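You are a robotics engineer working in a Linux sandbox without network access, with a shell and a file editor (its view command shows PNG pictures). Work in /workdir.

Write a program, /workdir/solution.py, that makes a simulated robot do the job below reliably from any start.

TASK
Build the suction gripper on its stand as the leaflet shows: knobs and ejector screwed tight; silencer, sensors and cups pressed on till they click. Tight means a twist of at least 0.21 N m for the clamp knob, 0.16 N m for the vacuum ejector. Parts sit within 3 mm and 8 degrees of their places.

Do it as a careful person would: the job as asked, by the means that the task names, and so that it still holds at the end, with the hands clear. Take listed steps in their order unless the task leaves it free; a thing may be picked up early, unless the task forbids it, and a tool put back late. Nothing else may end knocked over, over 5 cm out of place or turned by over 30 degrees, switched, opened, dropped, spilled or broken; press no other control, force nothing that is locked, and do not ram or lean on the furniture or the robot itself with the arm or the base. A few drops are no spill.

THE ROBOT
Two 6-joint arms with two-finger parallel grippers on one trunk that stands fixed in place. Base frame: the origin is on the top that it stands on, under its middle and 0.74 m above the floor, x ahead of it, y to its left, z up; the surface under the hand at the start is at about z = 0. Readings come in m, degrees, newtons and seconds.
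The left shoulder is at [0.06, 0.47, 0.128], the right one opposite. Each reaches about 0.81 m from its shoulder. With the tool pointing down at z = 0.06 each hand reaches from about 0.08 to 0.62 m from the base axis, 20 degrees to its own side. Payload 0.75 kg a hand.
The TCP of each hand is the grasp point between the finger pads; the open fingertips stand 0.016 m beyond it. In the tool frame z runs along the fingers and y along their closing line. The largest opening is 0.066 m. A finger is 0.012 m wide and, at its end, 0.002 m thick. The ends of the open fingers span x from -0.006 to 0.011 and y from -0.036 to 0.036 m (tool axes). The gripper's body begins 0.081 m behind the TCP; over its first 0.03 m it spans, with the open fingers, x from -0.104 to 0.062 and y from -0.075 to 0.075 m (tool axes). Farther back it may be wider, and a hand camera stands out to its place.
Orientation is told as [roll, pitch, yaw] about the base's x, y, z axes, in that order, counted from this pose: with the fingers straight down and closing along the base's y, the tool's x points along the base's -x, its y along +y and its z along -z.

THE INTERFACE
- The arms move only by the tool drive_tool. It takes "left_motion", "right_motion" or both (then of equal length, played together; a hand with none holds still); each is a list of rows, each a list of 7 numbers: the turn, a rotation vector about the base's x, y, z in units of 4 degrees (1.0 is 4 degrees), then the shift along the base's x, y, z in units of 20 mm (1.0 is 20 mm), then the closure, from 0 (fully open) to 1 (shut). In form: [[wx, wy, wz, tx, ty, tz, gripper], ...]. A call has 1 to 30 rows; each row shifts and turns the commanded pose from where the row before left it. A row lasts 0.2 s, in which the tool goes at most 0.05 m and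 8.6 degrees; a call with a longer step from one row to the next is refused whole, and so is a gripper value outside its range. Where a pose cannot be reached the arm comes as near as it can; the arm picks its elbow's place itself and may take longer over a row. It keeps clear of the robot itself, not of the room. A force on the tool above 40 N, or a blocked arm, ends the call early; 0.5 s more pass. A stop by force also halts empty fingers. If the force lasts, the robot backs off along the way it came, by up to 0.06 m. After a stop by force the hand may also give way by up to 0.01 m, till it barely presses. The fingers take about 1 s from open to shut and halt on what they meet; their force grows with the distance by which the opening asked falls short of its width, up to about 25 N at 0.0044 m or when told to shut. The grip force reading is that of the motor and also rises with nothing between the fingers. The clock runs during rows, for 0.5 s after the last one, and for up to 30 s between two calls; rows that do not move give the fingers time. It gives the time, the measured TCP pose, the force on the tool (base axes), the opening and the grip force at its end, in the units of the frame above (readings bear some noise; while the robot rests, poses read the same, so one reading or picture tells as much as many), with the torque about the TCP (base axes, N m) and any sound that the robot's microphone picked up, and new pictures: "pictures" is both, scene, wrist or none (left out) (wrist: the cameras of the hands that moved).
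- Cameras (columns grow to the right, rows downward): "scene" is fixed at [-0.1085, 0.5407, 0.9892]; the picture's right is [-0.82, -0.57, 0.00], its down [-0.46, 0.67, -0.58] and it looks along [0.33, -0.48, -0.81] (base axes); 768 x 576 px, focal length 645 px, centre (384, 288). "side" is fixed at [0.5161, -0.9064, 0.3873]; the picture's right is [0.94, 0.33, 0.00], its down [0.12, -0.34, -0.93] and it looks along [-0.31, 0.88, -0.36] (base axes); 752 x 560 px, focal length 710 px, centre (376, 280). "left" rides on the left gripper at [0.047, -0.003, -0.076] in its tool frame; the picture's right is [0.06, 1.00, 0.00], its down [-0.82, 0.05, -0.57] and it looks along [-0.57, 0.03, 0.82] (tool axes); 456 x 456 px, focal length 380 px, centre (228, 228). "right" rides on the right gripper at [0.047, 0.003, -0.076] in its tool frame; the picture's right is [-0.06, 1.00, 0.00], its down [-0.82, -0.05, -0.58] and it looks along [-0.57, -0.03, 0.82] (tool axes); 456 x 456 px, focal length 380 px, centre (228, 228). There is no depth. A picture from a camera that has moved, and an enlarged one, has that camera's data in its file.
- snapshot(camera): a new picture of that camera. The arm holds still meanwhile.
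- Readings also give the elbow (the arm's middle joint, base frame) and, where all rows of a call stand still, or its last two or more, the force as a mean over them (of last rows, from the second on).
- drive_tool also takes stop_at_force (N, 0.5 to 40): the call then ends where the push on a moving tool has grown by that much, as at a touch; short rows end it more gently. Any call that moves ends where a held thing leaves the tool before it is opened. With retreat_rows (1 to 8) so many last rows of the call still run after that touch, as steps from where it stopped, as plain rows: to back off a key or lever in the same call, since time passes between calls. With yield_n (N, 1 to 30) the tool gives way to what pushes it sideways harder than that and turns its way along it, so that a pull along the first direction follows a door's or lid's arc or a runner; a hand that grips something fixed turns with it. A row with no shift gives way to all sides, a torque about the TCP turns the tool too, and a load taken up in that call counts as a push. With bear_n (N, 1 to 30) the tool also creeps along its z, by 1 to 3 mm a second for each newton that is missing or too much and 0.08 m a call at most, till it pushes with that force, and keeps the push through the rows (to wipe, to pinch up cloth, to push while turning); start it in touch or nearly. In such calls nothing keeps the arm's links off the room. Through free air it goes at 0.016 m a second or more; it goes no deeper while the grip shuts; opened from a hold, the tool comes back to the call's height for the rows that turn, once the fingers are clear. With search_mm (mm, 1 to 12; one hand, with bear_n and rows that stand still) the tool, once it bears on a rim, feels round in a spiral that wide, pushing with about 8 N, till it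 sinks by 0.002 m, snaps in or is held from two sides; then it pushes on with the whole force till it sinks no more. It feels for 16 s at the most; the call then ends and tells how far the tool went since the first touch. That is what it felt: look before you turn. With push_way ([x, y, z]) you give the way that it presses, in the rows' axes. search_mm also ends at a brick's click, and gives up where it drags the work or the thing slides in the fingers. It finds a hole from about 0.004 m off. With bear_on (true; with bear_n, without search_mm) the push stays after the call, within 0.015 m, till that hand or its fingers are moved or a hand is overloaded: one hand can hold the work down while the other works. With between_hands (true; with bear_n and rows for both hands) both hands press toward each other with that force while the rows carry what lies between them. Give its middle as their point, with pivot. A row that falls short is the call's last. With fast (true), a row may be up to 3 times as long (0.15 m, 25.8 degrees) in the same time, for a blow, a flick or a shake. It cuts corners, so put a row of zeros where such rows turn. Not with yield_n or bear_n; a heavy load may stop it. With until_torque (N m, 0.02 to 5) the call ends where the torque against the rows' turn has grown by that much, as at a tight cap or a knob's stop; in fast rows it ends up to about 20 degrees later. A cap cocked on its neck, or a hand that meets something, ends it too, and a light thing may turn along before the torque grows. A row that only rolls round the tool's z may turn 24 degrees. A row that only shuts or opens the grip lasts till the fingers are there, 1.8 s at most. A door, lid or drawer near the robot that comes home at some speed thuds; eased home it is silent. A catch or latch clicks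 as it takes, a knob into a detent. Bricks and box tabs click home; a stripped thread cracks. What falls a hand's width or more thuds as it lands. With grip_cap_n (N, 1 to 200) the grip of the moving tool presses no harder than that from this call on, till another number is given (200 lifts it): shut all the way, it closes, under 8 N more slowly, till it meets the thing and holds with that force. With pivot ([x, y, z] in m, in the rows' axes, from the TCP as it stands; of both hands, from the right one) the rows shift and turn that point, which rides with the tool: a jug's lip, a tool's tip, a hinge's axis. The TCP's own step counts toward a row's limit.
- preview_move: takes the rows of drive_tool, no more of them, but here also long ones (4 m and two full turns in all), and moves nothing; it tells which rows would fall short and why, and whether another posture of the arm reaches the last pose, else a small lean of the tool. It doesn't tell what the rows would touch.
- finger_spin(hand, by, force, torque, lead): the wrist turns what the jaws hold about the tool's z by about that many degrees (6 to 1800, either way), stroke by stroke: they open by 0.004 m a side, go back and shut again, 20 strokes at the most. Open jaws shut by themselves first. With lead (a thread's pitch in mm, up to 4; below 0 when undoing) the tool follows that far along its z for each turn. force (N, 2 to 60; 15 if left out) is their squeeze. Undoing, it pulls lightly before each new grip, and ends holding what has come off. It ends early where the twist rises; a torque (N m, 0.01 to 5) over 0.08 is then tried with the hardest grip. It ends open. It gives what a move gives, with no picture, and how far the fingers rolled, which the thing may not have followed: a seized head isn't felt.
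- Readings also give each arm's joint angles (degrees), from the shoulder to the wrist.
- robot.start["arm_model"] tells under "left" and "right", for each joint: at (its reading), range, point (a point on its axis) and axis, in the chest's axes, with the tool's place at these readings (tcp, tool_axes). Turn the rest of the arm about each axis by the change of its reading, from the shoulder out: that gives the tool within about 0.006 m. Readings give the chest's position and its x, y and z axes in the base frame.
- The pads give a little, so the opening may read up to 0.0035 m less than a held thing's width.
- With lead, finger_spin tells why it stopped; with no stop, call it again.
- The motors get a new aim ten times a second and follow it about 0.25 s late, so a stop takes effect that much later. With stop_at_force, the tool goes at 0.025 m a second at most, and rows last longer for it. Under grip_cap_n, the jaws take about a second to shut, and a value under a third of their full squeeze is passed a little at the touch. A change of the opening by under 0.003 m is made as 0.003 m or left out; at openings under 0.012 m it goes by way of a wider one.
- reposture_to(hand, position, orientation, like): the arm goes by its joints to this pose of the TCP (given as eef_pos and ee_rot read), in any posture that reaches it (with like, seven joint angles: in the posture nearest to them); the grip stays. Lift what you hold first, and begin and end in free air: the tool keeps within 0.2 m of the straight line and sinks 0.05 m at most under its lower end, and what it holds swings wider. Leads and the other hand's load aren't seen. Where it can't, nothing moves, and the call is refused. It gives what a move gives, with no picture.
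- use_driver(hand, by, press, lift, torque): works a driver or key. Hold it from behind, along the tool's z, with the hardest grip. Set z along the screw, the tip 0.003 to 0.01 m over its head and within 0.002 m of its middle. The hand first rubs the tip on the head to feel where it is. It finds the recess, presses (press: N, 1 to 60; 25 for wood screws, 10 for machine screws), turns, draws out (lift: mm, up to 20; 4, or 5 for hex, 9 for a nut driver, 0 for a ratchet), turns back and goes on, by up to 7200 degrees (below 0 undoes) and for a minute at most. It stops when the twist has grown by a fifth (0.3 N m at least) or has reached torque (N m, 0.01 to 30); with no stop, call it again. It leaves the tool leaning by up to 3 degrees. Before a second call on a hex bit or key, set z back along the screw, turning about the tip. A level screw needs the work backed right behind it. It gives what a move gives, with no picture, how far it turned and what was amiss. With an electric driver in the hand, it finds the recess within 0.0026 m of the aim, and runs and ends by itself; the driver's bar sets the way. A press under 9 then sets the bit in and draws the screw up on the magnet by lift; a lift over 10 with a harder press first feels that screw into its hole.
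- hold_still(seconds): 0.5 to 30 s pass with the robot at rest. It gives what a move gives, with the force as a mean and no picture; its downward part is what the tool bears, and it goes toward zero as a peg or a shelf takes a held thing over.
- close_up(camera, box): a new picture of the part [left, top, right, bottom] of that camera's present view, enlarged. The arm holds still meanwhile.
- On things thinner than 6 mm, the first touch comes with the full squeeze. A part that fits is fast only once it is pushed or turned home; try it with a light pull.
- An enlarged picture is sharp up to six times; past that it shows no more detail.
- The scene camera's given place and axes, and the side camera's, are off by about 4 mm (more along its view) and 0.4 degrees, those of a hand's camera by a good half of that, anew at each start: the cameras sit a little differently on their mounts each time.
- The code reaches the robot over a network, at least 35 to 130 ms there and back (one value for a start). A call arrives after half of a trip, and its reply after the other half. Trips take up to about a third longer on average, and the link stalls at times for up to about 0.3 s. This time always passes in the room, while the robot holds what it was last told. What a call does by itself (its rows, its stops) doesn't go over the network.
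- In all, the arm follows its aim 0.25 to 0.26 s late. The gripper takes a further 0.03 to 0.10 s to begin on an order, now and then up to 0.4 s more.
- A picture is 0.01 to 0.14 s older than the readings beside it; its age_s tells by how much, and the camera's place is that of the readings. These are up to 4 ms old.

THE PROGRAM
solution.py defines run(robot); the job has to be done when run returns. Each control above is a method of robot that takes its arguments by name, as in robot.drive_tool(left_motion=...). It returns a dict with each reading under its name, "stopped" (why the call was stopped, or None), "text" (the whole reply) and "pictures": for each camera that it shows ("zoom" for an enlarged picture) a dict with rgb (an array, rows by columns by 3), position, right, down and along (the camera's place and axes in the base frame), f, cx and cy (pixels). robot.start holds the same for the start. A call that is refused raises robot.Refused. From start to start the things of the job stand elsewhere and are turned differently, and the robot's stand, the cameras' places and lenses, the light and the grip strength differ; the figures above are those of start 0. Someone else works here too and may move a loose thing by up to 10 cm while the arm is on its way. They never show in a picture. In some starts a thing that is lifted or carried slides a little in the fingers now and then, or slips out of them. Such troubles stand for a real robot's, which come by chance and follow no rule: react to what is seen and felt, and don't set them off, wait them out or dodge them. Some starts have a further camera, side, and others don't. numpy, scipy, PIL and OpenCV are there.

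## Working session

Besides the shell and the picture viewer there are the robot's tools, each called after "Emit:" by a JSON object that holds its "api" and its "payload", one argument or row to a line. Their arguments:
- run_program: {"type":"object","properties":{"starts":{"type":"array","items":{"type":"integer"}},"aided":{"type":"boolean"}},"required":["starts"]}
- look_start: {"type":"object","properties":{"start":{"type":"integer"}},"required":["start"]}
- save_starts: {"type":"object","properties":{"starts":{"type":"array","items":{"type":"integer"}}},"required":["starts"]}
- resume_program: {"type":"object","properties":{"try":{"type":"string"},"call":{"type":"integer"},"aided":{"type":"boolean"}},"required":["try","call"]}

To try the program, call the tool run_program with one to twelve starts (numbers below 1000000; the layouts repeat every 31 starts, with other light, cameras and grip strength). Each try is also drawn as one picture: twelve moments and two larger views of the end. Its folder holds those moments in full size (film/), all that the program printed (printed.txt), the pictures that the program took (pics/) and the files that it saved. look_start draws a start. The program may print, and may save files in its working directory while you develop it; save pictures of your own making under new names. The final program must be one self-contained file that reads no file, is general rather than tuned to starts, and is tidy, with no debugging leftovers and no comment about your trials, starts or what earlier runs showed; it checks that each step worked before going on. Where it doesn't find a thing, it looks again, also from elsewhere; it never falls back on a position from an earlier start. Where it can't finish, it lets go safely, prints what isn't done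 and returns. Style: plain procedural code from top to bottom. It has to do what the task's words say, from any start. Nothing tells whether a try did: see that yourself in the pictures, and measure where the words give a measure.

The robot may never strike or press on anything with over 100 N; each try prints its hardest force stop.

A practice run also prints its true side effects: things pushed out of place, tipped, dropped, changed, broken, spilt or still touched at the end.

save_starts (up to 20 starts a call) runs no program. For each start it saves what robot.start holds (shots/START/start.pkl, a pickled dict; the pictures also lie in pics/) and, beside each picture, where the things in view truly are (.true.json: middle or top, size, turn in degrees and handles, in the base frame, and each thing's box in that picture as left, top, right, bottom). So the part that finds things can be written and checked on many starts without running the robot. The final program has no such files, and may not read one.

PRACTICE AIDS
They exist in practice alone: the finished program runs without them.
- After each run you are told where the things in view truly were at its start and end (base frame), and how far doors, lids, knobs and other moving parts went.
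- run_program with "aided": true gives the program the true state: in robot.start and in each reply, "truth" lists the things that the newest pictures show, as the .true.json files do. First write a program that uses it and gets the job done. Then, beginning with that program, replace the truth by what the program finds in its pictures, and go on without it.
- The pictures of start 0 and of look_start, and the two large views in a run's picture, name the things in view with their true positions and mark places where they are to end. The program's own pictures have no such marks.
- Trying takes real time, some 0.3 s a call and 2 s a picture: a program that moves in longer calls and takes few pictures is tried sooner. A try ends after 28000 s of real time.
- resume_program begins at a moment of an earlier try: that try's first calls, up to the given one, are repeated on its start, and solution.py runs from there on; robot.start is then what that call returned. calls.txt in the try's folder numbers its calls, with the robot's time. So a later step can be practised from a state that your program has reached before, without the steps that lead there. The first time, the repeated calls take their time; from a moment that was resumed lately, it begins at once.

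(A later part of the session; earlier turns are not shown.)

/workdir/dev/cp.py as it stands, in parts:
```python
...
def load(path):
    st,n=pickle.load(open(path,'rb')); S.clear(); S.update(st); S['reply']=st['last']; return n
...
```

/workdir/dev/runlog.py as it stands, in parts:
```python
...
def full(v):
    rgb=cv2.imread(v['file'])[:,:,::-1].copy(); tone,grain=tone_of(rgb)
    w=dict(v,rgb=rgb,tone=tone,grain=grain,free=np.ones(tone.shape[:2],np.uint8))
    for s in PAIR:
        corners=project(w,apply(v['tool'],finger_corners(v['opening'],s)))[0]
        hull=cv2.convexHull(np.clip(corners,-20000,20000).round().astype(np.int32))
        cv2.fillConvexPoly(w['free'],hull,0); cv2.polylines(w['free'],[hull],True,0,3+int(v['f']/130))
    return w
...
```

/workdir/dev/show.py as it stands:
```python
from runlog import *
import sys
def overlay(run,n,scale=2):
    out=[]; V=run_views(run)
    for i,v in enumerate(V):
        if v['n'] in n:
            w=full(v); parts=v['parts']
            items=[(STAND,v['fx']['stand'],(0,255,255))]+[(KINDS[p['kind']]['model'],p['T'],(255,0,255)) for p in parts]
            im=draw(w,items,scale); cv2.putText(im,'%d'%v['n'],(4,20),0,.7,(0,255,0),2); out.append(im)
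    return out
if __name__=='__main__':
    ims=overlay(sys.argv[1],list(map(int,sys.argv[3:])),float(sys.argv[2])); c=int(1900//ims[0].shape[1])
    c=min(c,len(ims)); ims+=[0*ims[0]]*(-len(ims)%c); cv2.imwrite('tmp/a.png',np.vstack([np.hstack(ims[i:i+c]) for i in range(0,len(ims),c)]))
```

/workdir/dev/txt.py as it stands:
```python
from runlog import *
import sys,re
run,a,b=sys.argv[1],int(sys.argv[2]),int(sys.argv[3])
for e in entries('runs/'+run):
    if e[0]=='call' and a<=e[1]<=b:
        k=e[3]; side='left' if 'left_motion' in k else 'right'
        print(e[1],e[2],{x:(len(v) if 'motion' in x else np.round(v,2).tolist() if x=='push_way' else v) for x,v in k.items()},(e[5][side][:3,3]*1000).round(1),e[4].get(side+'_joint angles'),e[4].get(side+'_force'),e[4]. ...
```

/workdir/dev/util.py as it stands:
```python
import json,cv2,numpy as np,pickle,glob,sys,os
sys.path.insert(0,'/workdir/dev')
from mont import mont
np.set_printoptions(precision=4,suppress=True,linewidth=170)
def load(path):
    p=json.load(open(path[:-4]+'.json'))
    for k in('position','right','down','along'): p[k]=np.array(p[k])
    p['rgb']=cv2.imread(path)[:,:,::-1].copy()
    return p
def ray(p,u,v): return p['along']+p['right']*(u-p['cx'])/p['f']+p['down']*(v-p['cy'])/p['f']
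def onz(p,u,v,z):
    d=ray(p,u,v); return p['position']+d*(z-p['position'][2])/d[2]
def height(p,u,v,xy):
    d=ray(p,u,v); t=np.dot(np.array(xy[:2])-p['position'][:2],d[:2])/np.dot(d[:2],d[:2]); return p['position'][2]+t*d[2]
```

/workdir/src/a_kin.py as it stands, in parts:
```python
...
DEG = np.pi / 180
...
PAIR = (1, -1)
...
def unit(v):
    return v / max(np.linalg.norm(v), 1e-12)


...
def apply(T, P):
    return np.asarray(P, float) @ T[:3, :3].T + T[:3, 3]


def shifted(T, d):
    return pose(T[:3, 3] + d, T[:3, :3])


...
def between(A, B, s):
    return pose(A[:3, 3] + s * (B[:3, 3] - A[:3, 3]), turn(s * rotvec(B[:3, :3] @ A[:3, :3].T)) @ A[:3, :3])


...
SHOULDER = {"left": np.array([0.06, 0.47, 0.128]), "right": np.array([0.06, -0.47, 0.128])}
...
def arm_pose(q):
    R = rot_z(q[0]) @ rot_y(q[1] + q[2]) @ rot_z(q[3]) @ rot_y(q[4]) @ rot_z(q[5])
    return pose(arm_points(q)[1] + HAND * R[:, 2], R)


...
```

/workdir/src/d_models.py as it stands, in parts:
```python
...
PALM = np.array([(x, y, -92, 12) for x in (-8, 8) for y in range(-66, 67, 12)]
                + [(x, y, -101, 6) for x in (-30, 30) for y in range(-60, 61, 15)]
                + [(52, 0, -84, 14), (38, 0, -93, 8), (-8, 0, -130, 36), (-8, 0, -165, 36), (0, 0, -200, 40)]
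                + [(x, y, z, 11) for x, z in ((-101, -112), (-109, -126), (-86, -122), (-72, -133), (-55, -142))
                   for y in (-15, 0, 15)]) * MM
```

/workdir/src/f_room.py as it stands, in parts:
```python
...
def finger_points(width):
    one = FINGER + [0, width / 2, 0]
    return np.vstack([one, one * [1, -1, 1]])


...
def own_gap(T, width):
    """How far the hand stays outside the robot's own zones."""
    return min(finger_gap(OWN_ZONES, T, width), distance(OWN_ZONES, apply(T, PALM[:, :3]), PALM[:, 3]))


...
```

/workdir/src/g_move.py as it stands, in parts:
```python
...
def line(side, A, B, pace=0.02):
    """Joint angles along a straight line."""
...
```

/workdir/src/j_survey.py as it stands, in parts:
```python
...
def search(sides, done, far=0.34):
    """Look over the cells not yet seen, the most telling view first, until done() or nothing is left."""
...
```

Emit:
{"api": "run_program", "payload": {
  "starts": [0,1,2,3]
}}

```text
start 0: the program ran to its end; ended at 31 s after 502 calls; force stops 0; side effects: none; picture: runs/022_start0/film.png
truly, at the start (base frame, m): tool spine middle [0.195, 0.279, 0.023], turned 37.0 degrees; cross arm middle [0.438, 0.339, 0.025], turned -171.0 degrees; stem spring middle [0.388, 0.004, 0.013], turned 2.0 degrees; stem spring middle [0.369, -0.13, 0.008], turned 49.0 degrees; cross arm middle [0.234, 0.439, 0.025], turned 118.0 degrees; stem spring middle [0.266, -0.211, 0.027], turned -41.0 degrees; stem spring middle [0.418, -0.19, 0.013], turned 138.0 degrees; clamp knob middle [0.374, 0.234, 0.01], turned -102.0 degrees; pan sensor middle [0.065, -0.161, 0.008], turned 8.0 degrees; suction cup middle [0.436, -0.275, 0.012], turned 170.0 degrees; suction cup middle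 [0.385, -0.44, 0.012], turned 175.0 degrees; clamp knob middle [0.105, 0.101, 0.01], turned -151.0 degrees; pan sensor middle [0.143, -0.024, 0.008], turned -164.0 degrees; suction cup middle [0.126, -0.357, 0.012], turned -39.0 degrees; suction cup middle [0.285, -0.145, 0.013], turned 123.0 degrees; vacuum ejector middle [0.232, -0.436, 0.014], turned -125.0 degrees
truly, at the end (base frame, m): tool spine middle [0.195, 0.279, 0.023], turned 37.0 degrees; cross arm middle [0.438, 0.339, 0.025], turned -171.0 degrees; stem spring middle [0.388, 0.004, 0.013], turned 2.0 degrees; stem spring middle [0.369, -0.13, 0.008], turned 49.0 degrees; cross arm middle [0.234, 0.439, 0.025], turned 118.0 degrees; stem spring middle [0.266, -0.211, 0.027], turned -41.0 degrees; stem spring middle [0.418, -0.19, 0.013], turned 138.0 degrees; clamp knob middle [0.374, 0.234, 0.01], turned -102.0 degrees; pan sensor middle [0.065, -0.161, 0.008], turned 8.0 degrees; suction cup middle [0.436, -0.275, 0.012], turned 170.0 degrees; suction cup middle [0.385, -0.44, 0.012], turned 175.0 degrees; clamp knob middle [0.105, 0.101, 0.01], turned -151.0 degrees; pan sensor middle [0.143, -0.024, 0.008], turned -164.0 degrees; suction cup middle [0.126, -0.357, 0.012], turned -39.0 degrees; suction cup middle [0.285, -0.145, 0.013], turned 123.0 degrees; vacuum ejector middle [0.232, -0.436, 0.014], turned -125.0 degrees

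start 1: the program ran to its end; ended at 27 s after 502 calls; force stops 0; side effects: none; picture: runs/022_start1/film.png
truly, at the start (base frame, m): tool spine middle [0.089, 0.173, 0.023], turned -112.0 degrees; cross arm middle [0.395, 0.141, 0.025], turned 56.0 degrees; stem spring middle [0.267, -0.187, 0.013], turned -131.0 degrees; stem spring middle [0.377, -0.208, 0.013], turned -179.0 degrees; cross arm middle [0.232, 0.324, 0.025], turned -2.0 degrees; stem spring middle [0.316, -0.309, 0.027], turned 126.0 degrees; stem spring middle [0.319, -0.489, 0.013], turned 55.0 degrees; clamp knob middle [0.25, 0.128, 0.01], turned -150.0 degrees; pan sensor middle [0.312, -0.203, 0.008], turned -22.0 degrees; suction cup middle [0.27, -0.082, 0.024], turned -98.0 degrees; suction cup middle [0.36, -0.08, 0.024], turned -27.0 degrees; clamp knob middle [0.296, 0.254, 0.01], turned 83.0 degrees; pan sensor middle [0.535, -0.447, 0.008], turned -26.0 degrees; suction cup middle [0.446, -0.395, 0.012], turned -2.0 degrees; suction cup middle [0.509, -0.31, 0.012], turned 165.0 degrees; vacuum ejector middle [0.178, -0.32, 0.014], turned -137.0 degrees
truly, at the end (base frame, m): tool spine middle [0.089, 0.173, 0.023], turned -112.0 degrees; cross arm middle [0.395, 0.141, 0.025], turned 56.0 degrees; stem spring middle [0.267, -0.187, 0.013], turned -131.0 degrees; stem spring middle [0.377, -0.208, 0.013], turned -179.0 degrees; cross arm middle [0.232, 0.324, 0.025], turned -2.0 degrees; stem spring middle [0.316, -0.309, 0.027], turned 126.0 degrees; stem spring middle [0.319, -0.489, 0.013], turned 55.0 degrees; clamp knob middle [0.25, 0.128, 0.01], turned -150.0 degrees; pan sensor middle [0.312, -0.203, 0.008], turned -22.0 degrees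; suction cup middle [0.27, -0.082, 0.024], turned -98.0 degrees; suction cup middle [0.36, -0.08, 0.024], turned -27.0 degrees; clamp knob middle [0.296, 0.254, 0.01], turned 83.0 degrees; pan sensor middle [0.535, -0.447, 0.008], turned -26.0 degrees; suction cup middle [0.446, -0.395, 0.012], turned -2.0 degrees; suction cup middle [0.509, -0.31, 0.012], turned 165.0 degrees; vacuum ejector middle [0.178, -0.32, 0.014], turned -137.0 degrees

start 2: the program ran to its end; ended at 38 s after 502 calls; force stops 0; side effects: none; picture: runs/022_start2/film.png
truly, at the start (base frame, m): tool spine middle [0.403, 0.414, 0.023], turned -171.0 degrees; cross arm middle [0.068, 0.257, 0.025], turned -167.0 degrees; stem spring middle [0.389, -0.282, 0.013], turned -76.0 degrees; stem spring middle [0.191, -0.465, 0.013], turned -31.0 degrees; cross arm middle [0.234, 0.198, 0.025], turned -97.0 degrees; stem spring middle [0.295, -0.143, 0.008], turned -166.0 degrees; stem spring middle [0.175, -0.129, 0.013], turned -71.0 degrees; clamp knob middle [0.359, 0.174, 0.01], turned -146.0 degrees; pan sensor middle [0.353, -0.123, 0.008], turned -59.0 degrees; suction cup middle [0.257, 0.059, 0.024], turned 114.0 degrees; suction cup middle [0.457, -0.316, 0.012], turned -25.0 degrees; clamp knob middle [0.332, 0.318, 0.01], turned -168.0 degrees; pan sensor middle [0.382, -0.04, 0.008], turned 33.0 degrees; suction cup middle [0.301, -0.464, 0.012], turned -28.0 degrees; suction cup middle [0.296, -0.235, 0.026], turned -6.0 degrees; vacuum ejector middle [0.148, -0.008, 0.014], turned 160.0 degrees
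truly, at the end (base frame, m): tool spine middle [0.403, 0.414, 0.023], turned -171.0 degrees; cross arm middle [0.068, 0.257, 0.025], turned -167.0 degrees; stem spring middle [0.389, -0.282, 0.013], turned -76.0 degrees; stem spring middle [0.191, -0.465, 0.013], turned -31.0 degrees; cross arm middle [0.234, 0.198, 0.025], turned -97.0 degrees; stem spring middle [0.295, -0.143, 0.008], turned -166.0 degrees; stem spring middle [0.175, -0.129, 0.013], turned -71.0 degrees; clamp knob middle [0.359, 0.174, 0.01], turned -146.0 degrees; pan sensor middle [0.353, -0.123, 0.008], turned -59.0 degrees; suction cup middle [0.257, 0.059, 0.024], turned 114.0 degrees; suction cup middle [0.457, -0.316, 0.012], turned -25.0 degrees; clamp knob middle [0.332, 0.318, 0.01], turned -168.0 degrees; pan sensor middle [0.382, -0.04, 0.008], turned 33.0 degrees; suction cup middle [0.301, -0.464, 0.012], turned -28.0 degrees; suction cup middle [0.296, -0.235, 0.026], turned -6.0 degrees; vacuum ejector middle [0.148, -0.008, 0.014], turned 160.0 degrees

start 3: the program ran to its end; ended at 64 s after 502 calls; force stops 0; side effects: none; picture: runs/022_start3/film.png
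truly, at the start (base frame, m): tool spine middle [0.099, 0.212, 0.023], turned -16.0 degrees; cross arm middle [0.179, 0.358, 0.025], turned 166.0 degrees; stem spring middle [0.346, 0.098, 0.025], turned -11.0 degrees; stem spring middle [0.317, -0.006, 0.025], turned 144.0 degrees; cross arm middle [0.371, 0.289, 0.025], turned -176.0 degrees; stem spring middle [0.433, -0.366, 0.013], turned -85.0 degrees; stem spring middle [0.216, -0.168, 0.013], turned 66.0 degrees; clamp knob middle [0.457, 0.169, 0.01], turned 64.0 degrees; pan sensor middle [0.159, -0.029, 0.008], turned -56.0 degrees; suction cup middle [0.192, -0.238, 0.012], turned 46.0 degrees; suction cup middle [0.382, -0.426, 0.012], turned 62.0 degrees; clamp knob middle [0.484, 0.258, 0.01], turned 6.0 degrees; pan sensor middle [0.439, -0.219, 0.008], turned -119.0 degrees; suction cup middle [0.162, -0.165, 0.012], turned -154.0 degrees; suction cup middle [0.224, -0.355, 0.012], turned 175.0 degrees; vacuum ejector middle [0.472, 0.108, 0.014], turned -37.0 degrees
truly, at the end (base frame, m): tool spine middle [0.099, 0.212, 0.023], turned -16.0 degrees; cross arm middle [0.179, 0.358, 0.025], turned 166.0 degrees; stem spring middle [0.346, 0.098, 0.025], turned -11.0 degrees; stem spring middle [0.317, -0.006, 0.025], turned 144.0 degrees; cross arm middle [0.371, 0.289, 0.025], turned -176.0 degrees; stem spring middle [0.433, -0.366, 0.013], turned -85.0 degrees; stem spring middle [0.216, -0.168, 0.013], turned 66.0 degrees; clamp knob middle [0.457, 0.169, 0.01], turned 64.0 degrees; pan sensor middle [0.159, -0.029, 0.008], turned -56.0 degrees; suction cup middle [0.192, -0.238, 0.012], turned 46.0 degrees; suction cup middle [0.382, -0.426, 0.012], turned 62.0 degrees; clamp knob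 middle [0.484, 0.258, 0.01], turned 6.0 degrees; pan sensor middle [0.439, -0.219, 0.008], turned -119.0 degrees; suction cup middle [0.162, -0.165, 0.012], turned -154.0 degrees; suction cup middle [0.224, -0.355, 0.012], turned 175.0 degrees; vacuum ejector middle [0.472, 0.108, 0.014], turned -37.0 degrees
```

```bash
cd /workdir/dev; cat > pv1.py <<'E'
from runlog import *
import re,collections
D=[x for f in glob.glob('/workdir/runs/022_*/pv.pkl') for x in pickle.load(open(f,'rb'))]
print(len(D))
if __name__=='__main__':
    for d in D[:6]: print(d[:5],len(d[5]),d[6][:500])
    print(collections.Counter(m for d in D for m in set(re.findall(r'row \d+: ([^;]*);',d[6]))))
E
python3 pv1.py
```

```text
2000
('right', True, np.float64(0.04), np.int64(90), -146.11368879345628) 8 right hand would fall short: row 5, 6, 7 (row 5: joint 5 at its end (1 is at the shoulder); short by 0.008 m and 6.0 degrees; another posture of the arm reaches the last pose)
('left', True, np.float64(0.066), np.int64(-45), -139.07807282829478) 23 left hand would fall short: row 22, 23, 24, 25, 26, 27, 28, 29 (row 22: the arm would meet the robot's body; short by 0.006 m and 0.0 degrees; no clear posture reaches the last pose from here)
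('left', True, np.float64(0.04), np.int64(-45), 85.62160342517768) 23 left hand would fall short: row 16, 17, 18, 19, 20, 21, 22, 23, 24, 25, 26, 27, 28, 29 (row 16: the arm would meet the robot's body; short by 0.007 m and 0.0 degrees; no clear posture reaches the last pose from here)
('right', True, np.float64(0.066), np.int64(-45), -74.62053035550464) 23 right hand would fall short: row 28, 29 (row 28: the arm would meet the robot's body; short by 0.008 m and 0.0 degrees; no clear posture reaches the last pose from here; it does with the tool turned by [-6.0, 20.0, 21.0] degrees about the base axes)
('right', False, np.float64(0.02), np.int64(0), 141.0159853602566) 23 right hand would fall short: row 19, 20, 21, 22, 23, 24, 25, 26, 27, 28, 29 (row 19: the arm would meet the robot's body; short by 0.008 m and 0.0 degrees; no clear posture reaches the last pose from here; it does with the tool turned by [-23.0, 19.0, 0.0] degrees about the base axes)
('right', True, np.float64(0.02), np.int64(-30), 74.50743443602445) 23 right hand would fall short: row 27, 28, 29 (row 27: the arm would meet the robot's body; short by 0.007 m and 0.0 degrees; no clear posture reaches the last pose from here)
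Counter({"the arm would meet the robot's body": 1662, 'joint 5 at its end (1 is at the shoulder)': 108})
```

```bash
cd /workdir/dev; cat > pv2.py <<'E'
from pv1 import *
B=[]
for side,foot,w,tilt,yaw,qs,t in D:
    m=re.search(r"\(row (\d+): ([^;]*);",t)
    if m and ('body' not in m.group(2) or int(m.group(1))<9): continue
    k=int(m.group(1))-7 if m else len(qs)
    P=lambda i: shifted(arm_pose(qs[i]),SHOULDER[side])
    B.append(dict(side=side,foot=foot,w=w,tilt=tilt,yaw=yaw,free=P(k-1),qf=qs[k-1],hit=P(k) if m else None,qh=qs[k] if m else None))
if __name__=='__main__':
  print(len(B),sum(b['hit'] is not None for b in B))
  for foot in (True,False):
    for w in (.02,.04,.066):
        g=np.array([own_gap(b['hit'],w) for b in B if b['hit'] is not None and b['foot']==foot and b['w']==w])*1000
        print(foot,w,len(g),np.percentile(g,[0,5,25,50,75,90,95,100]).round(0))
  bad=[b for b in B if b['hit'] is not None and b['foot'] and own_gap(b['hit'],b['w'])>0.004]
  for b in bad[:45]:
    T=b['hit']; c=SHOULDER[b['side']]*[1,1,0]; u=unit((T[:3,3]-c)*[1,1,0])
    print(b['side'],b['w'],b['tilt'],'r %.0f z %.0f az %.0f'%(np.linalg.norm((T[:3,3]-c)[:2])*1000,T[2,3]*1000,np.arctan2(u[1],u[0])/DEG),'inward dir in tool',(-u@T[:3,:3]).round(2),'gap %.0f'%(own_gap(T,b['w'])*1000),(b['qh']/DEG).round())
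E
python3 pv2.py
```

```text
2000
1851 1621
True 0.02 476 [-30. -11.  -0.   6.  13.  19.  21.  30.]
True 0.04 449 [-24. -11.  -4.   2.   8.  12.  14.  30.]
True 0.066 466 [-27. -13.  -7.  -3.   1.   7.  12.  30.]
False 0.02 71 [-61. -55. -40. -31. -22. -14. -10.  -8.]
False 0.04 82 [-69. -57. -41. -34. -25. -21. -20. -15.]
False 0.066 77 [-59. -51. -40. -33. -29. -25. -24. -15.]
right 0.066 -45 r 109 z 110 az 33 inward dir in tool [-0.21 -0.95 -0.21] gap 13 [-31. -30. 154.  29.  92.  35.]
left 0.04 0 r 169 z 15 az -22 inward dir in tool [ 0.05 -1.    0.  ] gap 10 [-22. -19. 155.   0.  44.  87.]
right 0.04 -15 r 175 z 15 az 55 inward dir in tool [-0.1   0.99 -0.03] gap 5 [ 72. -15. 154. -21.  46. -64.]
left 0.02 60 r 139 z 25 az -24 inward dir in tool [-0.28 -0.83  0.48] gap 9 [  7.  18. 137. -21.  83. 170.]
left 0.04 -15 r 169 z 40 az 45 inward dir in tool [-0.02 -1.   -0.  ] gap 14 [ 28. -21. 152.  18.  55.  63.]
left 0.04 60 r 157 z 25 az -26 inward dir in tool [-0.05 -0.99  0.09] gap 5 [ 19.  15. 144. -34.  78. 166.]
left 0.02 45 r 205 z 40 az 49 inward dir in tool [ 0.32  0.89 -0.32] gap 4 [   7.   -6.  153.   52.   60. -143.]
left 0.02 45 r 139 z 40 az 14 inward dir in tool [-0.41  0.81  0.41] gap 7 [ -14.    3.  142.   19.   78. -164.]
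right 0.066 -15 r 181 z 15 az -107 inward dir in tool [ 0.22 -0.97  0.06] gap 11 [-122.  -11.  150.   17.   50.   50.]
right 0.04 -45 r 151 z 15 az -66 inward dir in tool [0.34 0.87 0.34] gap 9 [-37.   8. 142. -23.  72. -16.]
right 0.04 0 r 175 z 40 az 98 inward dir in tool [0.5  0.87 0.  ] gap 13 [ 98. -22. 151.   0.  51. -60.]
right 0.02 -60 r 157 z 5 az -91 inward dir in tool [ 0.07 -0.99  0.12] gap 8 [-134.   20.  143.   34.   74.   11.]
right 0.02 30 r 133 z 110 az -92 inward dir in tool [-0.51  0.81  0.29] gap 13 [-114.  -21.  141.   15.   87. -153.]
right 0.02 30 r 151 z 80 az 53 inward dir in tool [-0.15 -0.99  0.09] gap 18 [ 84. -20. 146. -23.  75. 140.]
right 0.04 15 r 103 z 110 az -76 inward dir in tool [-0.21  0.98  0.06] gap 7 [-100.  -44.  150.   12.   83. -129.]
left 0.066 45 r 193 z 60 az -23 inward dir in tool [ 0.39  0.83 -0.39] gap 5 [ -69.  -16.  157.   51.   63. -136.]
right 0.04 -60 r 169 z 80 az 63 inward dir in tool [-0.15  0.95 -0.26] gap 6 [117.  -4. 151. -44.  82. -26.]
right 0.02 0 r 163 z 5 az -62 inward dir in tool [-0.99  0.14 -0.  ] gap 21 [ -62.  -17.  157.    0.   41. -172.]
left 0.04 -60 r 157 z 40 az -110 inward dir in tool [0.05 0.99 0.09] gap 7 [-65.  11. 143. -34.  81. -16.]
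left 0.02 30 r 133 z 40 az -0 inward dir in tool [-0.75 -0.5   0.43] gap 5 [ 12.  -7. 144.  -9.  72. 168.]
left 0.02 90 r 145 z 110 az 73 inward dir in tool [ 0.   -0.97  0.23] gap 15 [118.  20. 138. -33. 109. 168.]
right 0.04 -30 r 217 z 60 az 23 inward dir in tool [-0.86 -0.07 -0.5 ] gap 10 [ 19. -36. 161.   9.  25. 165.]
right 0.04 0 r 151 z 80 az -51 inward dir in tool [-0.34  0.94  0.  ] gap 6 [ -51.  -34.  150.    0.   64. -110.]
left 0.04 -90 r 157 z 110 az 95 inward dir in tool [-0.    1.    0.07] gap 11 [145.  20. 140. -38. 106. -13.]
right 0.04 0 r 175 z 25 az -35 inward dir in tool [-0.23 -0.97  0.  ] gap 16 [-35. -19. 153.   0.  47. 103.]
right 0.02 60 r 139 z 60 az 98 inward dir in tool [-0.43 -0.52  0.74] gap 9 [116.  13. 132. -12.  94. 172.]
right 0.02 -45 r 103 z 110 az 61 inward dir in tool [0.21 0.95 0.21] gap 13 [104. -19. 146. -21.  94. -23.]
left 0.02 0 r 157 z 60 az -44 inward dir in tool [0.74 0.68 0.  ] gap 10 [-44. -30. 152.   0.  58. -43.]
left 0.02 45 r 151 z 110 az -13 inward dir in tool [ 0.55  0.62 -0.55] gap 23 [ -78.  -46.  161.   44.   81. -117.]
right 0.02 -15 r 163 z 60 az -17 inward dir in tool [0.18 0.98 0.05] gap 21 [ -1. -23. 149. -15.  62. -55.]
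right 0.02 -45 r 175 z 40 az 85 inward dir in tool [-0.05  1.   -0.05] gap 7 [126.  -2. 148. -37.  70. -29.]
left 0.02 60 r 163 z 60 az -28 inward dir in tool [-0.04  1.    0.07] gap 17 [ -72.    7.  143.   35.   84. -160.]
right 0.04 0 r 163 z 25 az -69 inward dir in tool [0.16 0.99 0.  ] gap 6 [-69. -22. 155.   0.  47. -81.]
right 0.02 15 r 175 z 40 az 59 inward dir in tool [ 0.8  -0.56 -0.22] gap 11 [ 71. -31. 159. -16.  43.  57.]
left 0.04 -15 r 103 z 110 az 48 inward dir in tool [-0.18  0.98 -0.05] gap 9 [ 76. -49. 152. -14.  82. -69.]
left 0.02 0 r 163 z 40 az -14 inward dir in tool [-0.08  1.    0.  ] gap 18 [-14. -25. 153.   0.  52. -95.]
left 0.066 0 r 157 z 15 az -99 inward dir in tool [-0.98 -0.21 -0.  ] gap 15 [-99. -21. 157.   0.  44. 168.]
left 0.04 0 r 103 z 110 az 109 inward dir in tool [-0.28  0.96  0.  ] gap 9 [ 109.  -50.  151.    0.   79. -107.]
right 0.02 -15 r 145 z 80 az 60 inward dir in tool [0.47 0.87 0.13] gap 10 [ 75. -27. 147. -11.  71. -41.]
left 0.04 30 r 103 z 110 az 9 inward dir in tool [ 0.01  1.   -0.01] gap 7 [ -36.  -37.  151.   21.   88. -138.]
left 0.02 -15 r 169 z 60 az 62 inward dir in tool [-0.61  0.77 -0.16] gap 11 [  78.  -33.  155.  -17.   53. -103.]
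right 0.02 -60 r 151 z 5 az 49 inward dir in tool [0.1  0.98 0.18] gap 11 [ 91.  20. 142. -32.  75. -11.]
right 0.02 -15 r 175 z 60 az -37 inward dir in tool [-0.33  0.94 -0.09] gap 23 [-20. -27. 151. -18.  56. -82.]
left 0.02 -60 r 139 z 60 az 0 inward dir in tool [ 0.43 -0.52  0.74] gap 5 [-17.  14. 132.  12.  94.   8.]
right 0.02 0 r 163 z 60 az 40 inward dir in tool [-0.39  0.92  0.  ] gap 15 [  40.  -29.  151.    0.   58. -113.]
```

```bash
cd /workdir/dev; cat > pv3.py <<'E'
from pv2 import *
from scipy.optimize import least_squares
F=[b for b in B if b['foot']]
M=np.array([shifted(between(b['free'],b['hit'],.5) if b['hit'] is not None else b['free'],-SHOULDER[b['side']]*[1,1,0]) for b in F]); M[:,:3,3]*=1000
hit=np.array([b['hit'] is not None for b in F]); W=np.array([b['w'] for b in F])*500
def gaps(p):
    out=[]
    balls=p[6:].reshape(-1,4)
    for i,(x,y,z,r) in enumerate(balls):
        g=[]
        for s in PAIR:
            c=np.c_[np.full(len(W),x),s*(y+(W if i<NF else 0))+0*W,np.full(len(W),z)]
            P=np.einsum('nij,nj->ni',M[:,:3,:3],c)+M[:,:3,3]; rho=np.hypot(P[:,0],P[:,1])
            for R,Z,rr in p[:6].reshape(2,3):
                a,b=rho-R+rr,P[:,2]-Z+rr
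                g.append(np.hypot(np.maximum(a,0),np.maximum(b,0))+np.minimum(np.maximum(a,b),0)-r-rr)
        out.append(np.min(g,0))
    return np.array(out)
def res(p):
    g=gaps(p).min(0); return np.r_[np.where(hit,g,np.minimum(g,0)),0.02*(p-p0)]
NF=2
p0=np.array([112,85,5,60,160,30, 4,2,12,3, 0,12,-40,15, 0,70,-92,14, 52,0,-84,14, -101,10,-115,15, -8,0,-140,36,0,0,-200,40, 20,60,-100,10,-20,60,-100,10],float)
best=None
for k in range(6):
    r=least_squares(res,(p0 if best is None else best.x)+np.random.randn(len(p0))*(4 if k else 0),loss='soft_l1',f_scale=3)
    if best is None or r.cost<best.cost: best=r
    print(r.cost)
p=best.x; G=gaps(p); g=G.min(0)
print(p[:6].round(),p[6:].reshape(-1,4).round(),np.bincount(G.argmin(0)[hit]),np.percentile(g[hit],[0,1,5,25,50,75,95,99,100]).round(1))
for i in np.argsort(-abs(g*hit))[:14]:
    b=F[i];T=M[i]; u=unit(T[:3,3]*[1,1,0]); print(b['side'],b['w'],b['tilt'],'r %.0f z %.0f az %.0f'%(np.linalg.norm(T[:2,3]),T[2,3],np.arctan2(u[1],u[0])/DEG),(-u@T[:3,:3]).round(2),'gap %.0f'%g[i],(b['qf']/DEG).round())
E
time python3 pv3.py
```

```text
2000
13262.641645203521
13234.746527688683
11948.638169534028
11759.729775087588
11413.330142595561
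11097.531732821933
[106.  90. -48.  68. 157.  90.] [[  -0.   -6.    3.   17.]
 [ -42.   33.  -13.  -19.]
 [   5.   41.  -34.   23.]
 [  44.   -5.  -95.   18.]
 [ -82.    4. -114.   29.]
 [  -5.   -3. -141.   36.]
 [   1.    0. -198.   39.]
 [   1.   64.  -98.   20.]
 [ -22.   56.  -59.    9.]] [226  62 567  51  89   0   0 259 137] [-23.2 -14.3  -9.3  -3.    0.5   2.6   9.7  15.6  21.5]
right 0.02 -90 r 118 z 5 az -104 [ 0.   -0.91  0.41] gap -23 [-146.   44.  132.   24.   94.    2.]
right 0.02 -90 r 106 z 5 az 71 [0.  0.8 0.6] gap -22 [106.  44. 131. -18.  95.  -2.]
right 0.02 -60 r 148 z 80 az 43 [0.4  0.61 0.69] gap 21 [ 63.  11. 130. -15.  98. -11.]
right 0.066 60 r 124 z 15 az -52 [-0.28  0.82  0.49] gap -21 [ -84.   19.  139.   20.   81. -171.]
left 0.066 -45 r 106 z 15 az -77 [0.7  0.18 0.7 ] gap -20 [-71.   8. 142.  -3.  75.  -2.]
right 0.066 45 r 118 z 15 az -53 [-0.58  0.58  0.58] gap -20 [ -72.    8.  142.   12.   74. -172.]
right 0.02 45 r 148 z 80 az 25 [-0.52 -0.68  0.52] gap 20 [ 45.  -1. 135. -15.  89. 164.]
left 0.02 -45 r 106 z 5 az -53 [ 0.65 -0.4   0.65] gap -20 [-66.  10. 143.   8.  72.   5.]
left 0.04 45 r 112 z 5 az -53 [-0.6   0.53  0.6 ] gap -19 [ -71.   10.  143.   11.   71. -173.]
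right 0.02 -60 r 196 z 110 az 109 [-0.19  0.92 -0.33] gap 19 [159. -10. 148. -50.  84. -36.]
right 0.02 -60 r 184 z 110 az -107 [-0.17 -0.94 -0.3 ] gap 18 [-159.  -10.  148.   48.   86.   35.]
left 0.04 -60 r 166 z 110 az -109 [-0.09 -0.98 -0.16] gap 18 [-160.   -8.  146.   41.   90.   31.]
right 0.04 -60 r 154 z 60 az -106 [0.32 0.77 0.55] gap 18 [-80.  13. 132. -20.  92. -13.]
left 0.04 -90 r 142 z 5 az 32 [-0.   -0.99  0.11] gap -18 [-18.  43. 135.  34.  92.   1.]
real	0m30.104s
user	0m42.369s
sys	0m0.284s
```

```bash
cd /workdir; awk '$1>=128 && $1<=160' runs/020_start48/notes.txt | grep -v checkpoint | cut -c1-170; python3 dev/txt.py 020_start48 148 154 | cut -c1-200; awk '$1>=385 && $1<=420' runs/020_start43/notes.txt | grep -v checkpoint| cut -c1-170;  python3 dev/txt.py 020_start43 390 393 | cut -c1-200; grep -v checkpoint runs/020_start45/notes.txt | cut -c1-170 | head -40; python3 dev/show.py runs/020_start48 1 146 147 152 155
```

```text
 129  376.5 down [0.96, 0.55, 0.39] [-5.1, 4.0, 9.2]
 131  379.7 plan spine left 30 0.008 2.58 False
 133  389.5 examine spine [202.56, 479.22, 22.89] 0.273 merit 0.651 agree 0.837 moved [0.1, -0.34, 0.15]
 134  390.9 TROUBLE the left arm was stopped: out of reach
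 136  393.6 plan spine left -30 0.005 5.24 False
 137  401.9 examine spine [201.89, 478.97, 23.08] 0.115 merit 0.572 agree 0.866 moved [-0.67, -0.25, 0.19]
 138  403.2 TROUBLE the left arm was stopped: out of reach
 138  403.2 plan spine left 30 0.008 6.65 False
 140  412.4 examine spine [202.33, 479.17, 22.81] 0.298 merit 0.675 agree 0.866 moved [0.44, 0.2, -0.27]
 141  413.7 TROUBLE the left arm was stopped: out of reach
 141  413.7 plan spine left -30 0.005 9.36 False
 143  422.8 examine spine [201.97, 479.07, 22.9] 0.132 merit 0.59 agree 0.887 moved [-0.36, -0.09, 0.09]
 144  424.4 TROUBLE the left arm was stopped: out of reach
 144  424.4 plan spine left 45 0.005 10.29 [0.27, 0.3, 0.0]
 146  433.6 examine spine [202.12, 479.19, 22.92] 0.237 merit 0.627 agree 0.811 moved [0.15, 0.11, 0.02]
 147  435.1 closer 0.76 [0.24, 0.15, -0.19] (np.float64(0.4883720930232558), np.float64(0.7142857142857143))
 150  438.1 grasp miss [-0.77, -0.08, 0.09] [1.4, 0.1, 2.5]
 151  439.6 gripped 29.6 32.1 [-0.78, 0.33, 0.16]
 152  441.0 feel spine agree 0.55 shift [0.5, 0.5, 0.43] turn [-1.06, -1.33, 0.09]
 153  442.1 STOPPED drive_tool stopped in row 3 (left hand): the force on the tool passed its limit at 40 N (the readings are from after the stop); the commanded pose is 
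 153  442.1 TROUBLE the left arm was stopped: stopped in row 3 (left hand): the force on the tool passed its limit at 40 N (the readings are from after the stop); the com
 154  443.8 STOPPED drive_tool stopped in row 3 (left hand): the held thing left the tool; the commanded pose is now the measured one
 154  443.8 TROUBLE the spine slipped out of the hand
 155  447.0 plan spine left 45 0.005 9.86 [0.27, 0.34, 0.0]
 156  449.3 examine spine [191.93, 491.12, 22.71] 0.278 merit 0.648 agree 0.803 moved [-0.5, -0.64, -0.02]
 157  450.7 TROUBLE the left arm was stopped: out of reach
 157  450.7 FAILED nt call last):
 158  454.1 END [(0, 'failed')]
148 drive_tool {'left_motion': 2} [212.9 500.2  28.2] [-35.7, 7.8, 0.0, 138.0, 19.1, 76.9, 13.1] [-0.3, 0.6, 2.3] 0.0449 
149 drive_tool {'left_motion': 2} [208.6 490.8  19.8] [-34.4, 8.0, 0.0, 140.4, 20.1, 74.0, 13.0] [-0.4, 0.7, 2.1] 0.0449 
150 drive_tool {'left_motion': 2} [207.9 488.6  16.7] [-34.1, 8.3, 0.0, 140.9, 20.4, 73.0, 12.8] [1.4, 0.1, 2.5] 0.0449 
151 drive_tool {'left_motion': 1} [207.9 488.2  16.6] [-34.2, 8.3, 0.0, 141.0, 20.5, 73.0, 12.4] [2.4, 2.0, 5.5] 0.0296 
152 drive_tool {'left_motion': 4, 'pictures': 'wrist'} [208.2 488.4  43.6] [-33.8, 2.6, 0.0, 140.0, 19.8, 78.6, 15.1] [-1.5, -5.7, -23.5] 0.0296 
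153 drive_tool {'left_motion': 15, 'pictures': 'wrist'} [208.9 489.1  56.3] [-33.8, 0.4, 0.0, 139.1, 19.5, 81.6, 16.2] [-0.5, 0.3, -0.8] 0.0296 stops so far: 1, the hardest at 40 N | stopped in row 3 
154 drive_tool {'left_motion': 3} [207.7 488.4  89.6] [-33.7, -5.1, 0.0, 136.9, 19.2, 89.1, 18.8] [-0.7, 0.3, 0.6] 0.0 stops so far: 1, the hardest at 40 N | stopped in row 3 (left hand): the held thi
 385  675.8 measure ejector 0.607 0.943 [-0.76, 0.21, 0.32] [0.03, -0.14, -0.0]
 385  675.8 === STEP 6 silencer cpu 26.32 MB 123
 385  675.8 plan silencer right 90 0.004 11.35 [0.162, -0.24, 0.009]
 387  682.2 examine silencer [221.62, -442.82, 9.01] 89.98 merit 0.939 agree 0.874 moved [-0.11, 0.14, -0.16]
 388  683.6 TROUBLE the right arm was stopped: out of reach
 388  683.6 plan silencer right -90 0.004 11.61 [0.156, -0.25, 0.009]
 390  693.3 examine silencer [221.37, -442.09, 9.86] 89.558 merit 0.957 agree 0.878 moved [-0.26, 0.72, 0.86]
 391  694.5 TROUBLE the right arm was stopped: out of reach
 391  694.5 plan silencer right -120 0.004 12.38 [0.16, -0.246, 0.009]
 392  700.1 STOPPED drive_tool stopped in row 10 (right hand): the arm was blocked (arm near the robot's body); the commanded pose is now the measured one
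 392  700.1 TROUBLE the right arm was stopped: stopped in row 10 (right hand): the arm was blocked (arm near the robot's body); the commanded pose is now the measured one
 392  700.1 plan silencer right 60 0.004 12.48 [0.16, -0.246, 0.009]
 395  711.6 examine silencer [221.84, -442.75, 8.82] 89.992 merit 0.908 agree 0.854 moved [0.47, -0.66, -1.04]
 396  713.5 closer 0.85 [0.14, -0.08, 0.07] (np.float64(1.0), np.float64(0.4444444444444444))
 399  716.6 TROUBLE the right arm was stopped: out of reach
 401  719.4 plan silencer right -90 0.006 12.74 [0.156, -0.25, 0.009]
 403  726.5 examine silencer [221.33, -442.67, 9.6] 89.962 merit 0.998 agree 0.909 moved [-0.68, 0.14, 0.74]
 404  728.0 closer 0.899 [0.05, -0.35, -0.4] (np.float64(1.0), np.float64(0.7916666666666666))
 407  730.8 grasp miss [0.2, -0.39, 0.18] [0.5, 0.4, 1.9]
 408  731.8 gripped 23.2 31.4 [0.59, -0.27, 0.68]
 409  733.2 feel silencer agree 0.795 shift [-0.8, -0.29, 1.2] turn [-0.21, 0.41, -0.08]
 411  741.8 feel silencer agree 0.894 shift [0.36, -0.33, -0.23] turn [0.22, -0.04, -0.22]
 414  744.9 down [-0.77, 0.08, 0.51] [0.3, -1.0, 10.8]
 416  747.8 plan silencer left 45 0.005 2.81 False
 418  756.9 TROUBLE there is no clear way for the left arm
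 418  756.9 plan silencer right 45 0.005 2.83 False
 420  763.9 examine silencer [152.12, -238.55, 8.36] 90.245 merit 0.957 agree 0.892 moved [-0.65, -0.27, -0.36]
390 close_up {'camera': 'right', 'box': [176, 56, 286, 166]} [ 218.7 -440.9   84. ] None None None 4.15 times; it has an f, cx and cy of its own
391 drive_tool {'right_motion': 4, 'pictures': 'wrist'} [ 220.  -438.6   67.3] [11.8, -29.1, 0.0, 149.4, -1.1, 60.4, 84.9] [1.3, -0.1, 1.7] 0.0245 right hand out of reach, approached as far as the arm
392 drive_tool {'right_motion': 10, 'pictures': 'wrist'} [ 212.8 -415.    75.4] [43.3, -20.0, 0.0, 145.0, -20.4, 71.8, 126.3] [-1.5, -0.2, -1.2] 0.0658 stops so far: 1 | stopped in row 10 (right hand)
393 drive_tool {'right_motion': 26} [ 222.8 -451.2   79.2] [-8.3, -13.4, 0.0, 138.7, 12.1, 77.6, -83.6] [1.0, -0.4, 1.7] 0.0658 stops so far: 1
  80  287.3 part ejector [283.13, -48.48, 25.62] 90.352 0.789
  80  287.3 part spring [354.36, 121.94, 24.79] 0.064 0.882
  80  287.3 part cross arm [272.11, 258.43, 25.39] 0.461 0.919
  80  287.3 part cross arm [306.66, 332.83, 25.61] 0.116 0.971
  80  287.3 part knob [414.85, 427.49, 10.27] 0.218 0.844
  80  287.3 part spring [282.97, -89.33, 13.01] 0.17 0.944
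  80  287.3 part cup [493.17, -268.71, 11.97] 0.081 0.419
  80  287.3 part cup [471.35, -154.4, 12.0] 0.1 0.941
  80  287.3 part sensor [186.31, -380.45, 7.42] 90.035 0.851
  80  287.3 part sensor [65.44, -243.71, 7.34] 90.202 0.817
  80  287.3 part spring [194.78, -169.5, 12.98] 0.24 0.974
  80  287.3 part spring [174.67, -131.56, 12.95] 0.131 0.966
  80  287.3 part cup [190.65, -80.02, 11.79] 0.281 0.913
  80  287.3 part silencer [453.51, -75.98, 8.53] 89.984 0.896
  80  287.3 part knob [262.37, 572.39, 10.18] 0.07 0.826
  80  287.3 part spine [204.39, 481.25, 23.45] 0.388 0.889
  80  287.3 part cup [411.74, -386.06, 11.98] 0.154 0.797
  80  287.3 === STEP 0 spine cpu 17.575 MB 116
  82  295.2 plan ejector right 40 0.005 6.99 [0.17, 0.0, 0.0]
  84  300.8 examine ejector [281.9, -39.27, 26.48] 90.904 merit 0.888 agree 0.743 moved [-1.23, 9.2, 0.86]
  84  300.8 plan ejector left 90 0.005 11.46 [0.18, 0.024, 0.014]
  87  317.9 examine ejector [282.13, -39.89, 25.54] 90.327 merit 0.81 agree 0.665 moved [0.24, -0.62, -0.95]
  88  319.8 closer 0.719 [0.02, -0.13, -0.21] (np.float64(1.0), np.float64(0.9))
  94  325.1 grasp miss [0.32, -1.47, 3.97] [3.8, -8.9, 0.7]
  95  326.3 gripped 26.1 23.4 [1.51, -3.16, 4.47]
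  96  327.7 feel ejector agree 0.664 shift [1.39, 0.11, -0.6] turn [0.04, 0.78, 0.03]
  97  330.1 feel ejector agree 0.631 shift [-0.07, 0.07, 0.15] turn [0.03, -0.08, 0.17]
 100  333.6 down [1.23, 0.18, 0.34] [0.2, -1.8, 4.0]
 102  336.5 plan cross arm left 0 0.006 4.7 [0.31, 0.32, 0.0]
 103  340.3 examine cross arm [306.75, 332.71, 25.31] 0.099 merit 0.556 agree 0.951 moved [0.09, -0.12, -0.3]
 104  342.0 closer 0.904 [-0.14, 0.08, -0.04] (np.float64(0.38461538461538464), np.float64(1.0))
 111  347.8 grasp miss [0.19, -0.42, 0.77] [-1.0, 0.2, -2.8]
 112  348.8 gripped 25.4 23.4 [-0.22, -0.21, 0.37]
 113  350.2 feel cross arm agree 0.847 shift [-0.44, 0.02, 0.23] turn [-0.03, -0.04, 0.19]
 114  351.9 feel cross arm agree 0.865 shift [0.09, 0.02, -0.02] turn [0.01, -0.04, 0.19]
 117  355.0 down [-0.3, 0.02, 0.67] [-0.9, 0.7, 9.2]
 119  357.9 plan cross arm left 0 0.006 4.66 [0.31, 0.32, 0.0]
 120  359.3 examine cross arm [310.87, 320.7, 25.28] 0.109 merit 0.895 agree 0.901 moved [0.87, 0.7, -0.22]
 121  361.1 closer 0.899 [-0.59, -0.29, -0.31] (np.float64(0.6410256410256411), np.float64(1.0))
 124  364.0 grasp miss [0.26, 0.29, 0.31] [0.1, 0.6, 3.7]
```

View /workdir/tmp/a.png

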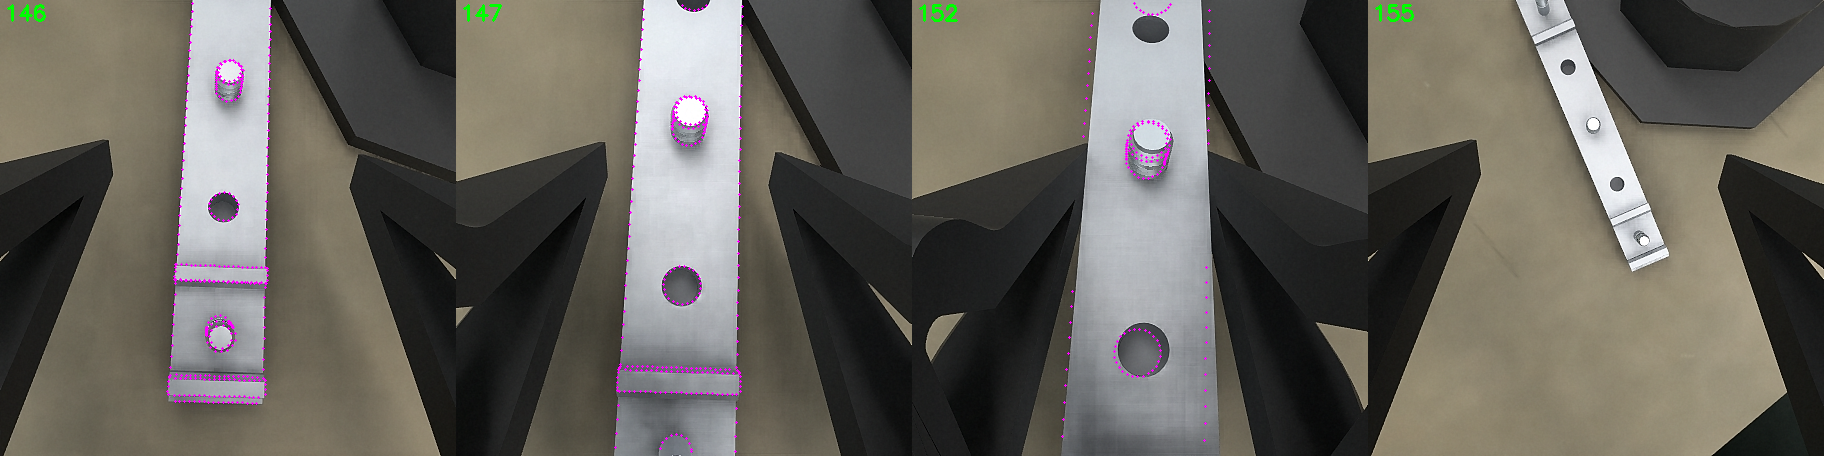

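```bash
cd /workdir/dev; cat > pv4.py <<'E'
from pv2 import *
from scipy.optimize import least_squares
F=[b for b in B if b['foot']]
M=np.array([shifted(between(b['free'],b['hit'],.5) if b['hit'] is not None else b['free'],-SHOULDER[b['side']]*[1,1,0]) for b in F]); M[:,:3,3]*=1000
hit=np.array([b['hit'] is not None for b in F]); W=np.array([b['w'] for b in F])*500
Q0=np.array([b['qf'][0] for b in F])
def seg(P,A,Bb):
    d=Bb-A; t=np.clip(((P-A)*d).sum(-1)/max(d@d,1e-9),0,1); return np.linalg.norm(P-A-t[...,None]*d,axis=-1)
NO=14
def gaps(p):
    balls=p[NO:].reshape(-1,4); out=[]
    for i,(x,y,z,r) in enumerate(balls):
        g=[]
        for s in PAIR:
            c=np.c_[np.full(len(W),x),s*(y+(W if i<NF else 0))+0*W,np.full(len(W),z)]
            P=np.einsum('nij,nj->ni',M[:,:3,:3],c)+M[:,:3,3]
            g.append(seg(P,p[:3],p[3:6])-p[6]-r)
            Pw=np.c_[P[:,0]*np.cos(Q0)+P[:,1]*np.sin(Q0),-P[:,0]*np.sin(Q0)+P[:,1]*np.cos(Q0),P[:,2]]
            g.append(seg(Pw,p[7:10],p[10:13])-p[13]-r)
        out.append(np.min(g,0))
    return np.array(out)
def res(p):
    g=gaps(p).min(0); return np.r_[np.where(hit,g,np.minimum(g,0)),0.02*(p-p0)]
NF=2
p0=np.array([0,0,40,-60,0,40,105, 0,0,100,0,0,140,55, 4,2,12,3, 0,12,-40,15, 0,70,-92,14, 52,0,-84,14, -101,10,-115,15, -8,0,-140,36,0,0,-200,40, 20,60,-100,10,-20,60,-100,10],float)
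best=None
for k in range(8):
    r=least_squares(res,(p0 if best is None else best.x)+np.random.randn(len(p0))*(5 if k else 0),loss='soft_l1',f_scale=3,max_nfev=60)
    if best is None or r.cost<best.cost: best=r
    print(round(r.cost),end=' ')
p=best.x; G=gaps(p); g=G.min(0)
print(p[:NO].round(),p[NO:].reshape(-1,4).round(),np.bincount(G.argmin(0)[hit]),np.percentile(g[hit],[0,1,5,25,50,75,95,99,100]).round(1))
np.save('/workdir/tmp/pv4.npy',p)
for i in np.argsort(-abs(g*hit))[:10]:
    b=F[i];T=M[i]; u=unit(T[:3,3]*[1,1,0]); print(b['side'],b['w'],b['tilt'],'r %.0f z %.0f az %.0f'%(np.linalg.norm(T[:2,3]),T[2,3],np.arctan2(u[1],u[0])/DEG),(-u@T[:3,:3]).round(2),'gap %.0f'%g[i],(b['qf']/DEG).round())
E
time python3 pv4.py
```

```text
2000
15258 15245 15092 15490 15087 16933 15096 14607 [  8.   0.  39. -19.   0.  49. 105.  54. -29. 127.  36.  27. 217. -17.] [[  41.   16.   75.  -59.]
 [  -7.  -23.   -4.   13.]
 [  16.   51.  -36.   14.]
 [ 117.  -28.  -68.  -51.]
 [ -72.   14. -134.   27.]
 [  -8.    0. -140.   36.]
 [   0.    0. -200.   40.]
 [  -1.   40.  -83.   42.]
 [  -8.  -45.  -41.   22.]] [ 46  80 375  39  69   1   0 377 404] [-27.3 -18.3  -9.9  -3.4   0.5   4.2  10.6  19.6  27.7]
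right 0.02 -60 r 148 z 80 az 43 [0.4  0.61 0.69] gap 28 [ 63.  11. 130. -15.  98. -11.]
right 0.04 -60 r 112 z 110 az -84 [-0.07 -0.99 -0.11] gap -27 [-146.  -12.  151.   31.   95.   23.]
left 0.04 -45 r 154 z 80 az -34 [ 0.49 -0.72  0.49] gap 27 [-56.  -1. 134.  17.  89.  17.]
right 0.04 -45 r 154 z 80 az 28 [ 0.46 -0.76  0.46] gap 27 [  4.  -1. 135.  18.  88.  19.]
left 0.04 60 r 124 z 110 az 84 [ 0.17 -0.94 -0.3 ] gap -27 [152. -16. 154. -36.  93. 153.]
left 0.02 -45 r 154 z 80 az 22 [ 0.46 -0.76  0.46] gap 27 [ -2.  -1. 135.  18.  88.  19.]
right 0.04 -60 r 154 z 60 az -106 [0.32 0.77 0.55] gap 26 [-80.  13. 132. -20.  92. -13.]
left 0.04 -60 r 112 z 110 az -94 [ 0.   -1.    0.01] gap -25 [-150.  -10.  148.   29.   96.   22.]
left 0.066 60 r 142 z 80 az 86 [-0.38 -0.66  0.65] gap 25 [108.  10. 131. -16.  97. 168.]
right 0.02 -90 r 118 z 5 az -104 [ 0.   -0.91  0.41] gap -25 [-146.   44.  132.   24.   94.    2.]
real	2m37.333s
user	3m11.349s
sys	0m0.618s
```

```bash
cd /workdir/dev; cat > pv5.py <<'E'
from pv2 import *
F=[b for b in B if b['foot']]
def plot(pts,name):
    ims=[np.full((500,500,3),255,np.uint8) for _ in range(4)]
    for b in F:
        P=(apply(b['free'],pts(b['w']))-SHOULDER[b['side']]*[1,1,0])*1000; r=np.hypot(P[:,0],P[:,1])
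        for p,rr in zip(P,r):
            cv2.circle(ims[0],(int(rr*2),int(460-p[2]*2)),0,(0,0,0),-1)
            k=1 if p[2]<22 else 2 if 35<p[2]<70 else 3 if 110<p[2]<150 else 0
            if k: cv2.circle(ims[k],(int(200+p[0]*1.6),int(250-p[1]*1.6)),0,(0,0,0),-1)
    for x in range(0,250,50): cv2.line(ims[0],(2*x,0),(2*x,500),(0,0,255)); cv2.line(ims[0],(0,460-2*x),(500,460-2*x),(0,0,255))
    for im in ims[1:]: cv2.circle(im,(200,250),160,(0,0,255)); cv2.circle(im,(200,250),80,(0,0,255))
    return np.hstack(ims)
cv2.imwrite('/workdir/tmp/a.png',np.vstack([plot(lambda w:finger_points(w)[::3],'f'),plot(lambda w:PALM[:46,:3],'p')]))
E
python3 pv5.py
```

```text
2000
```

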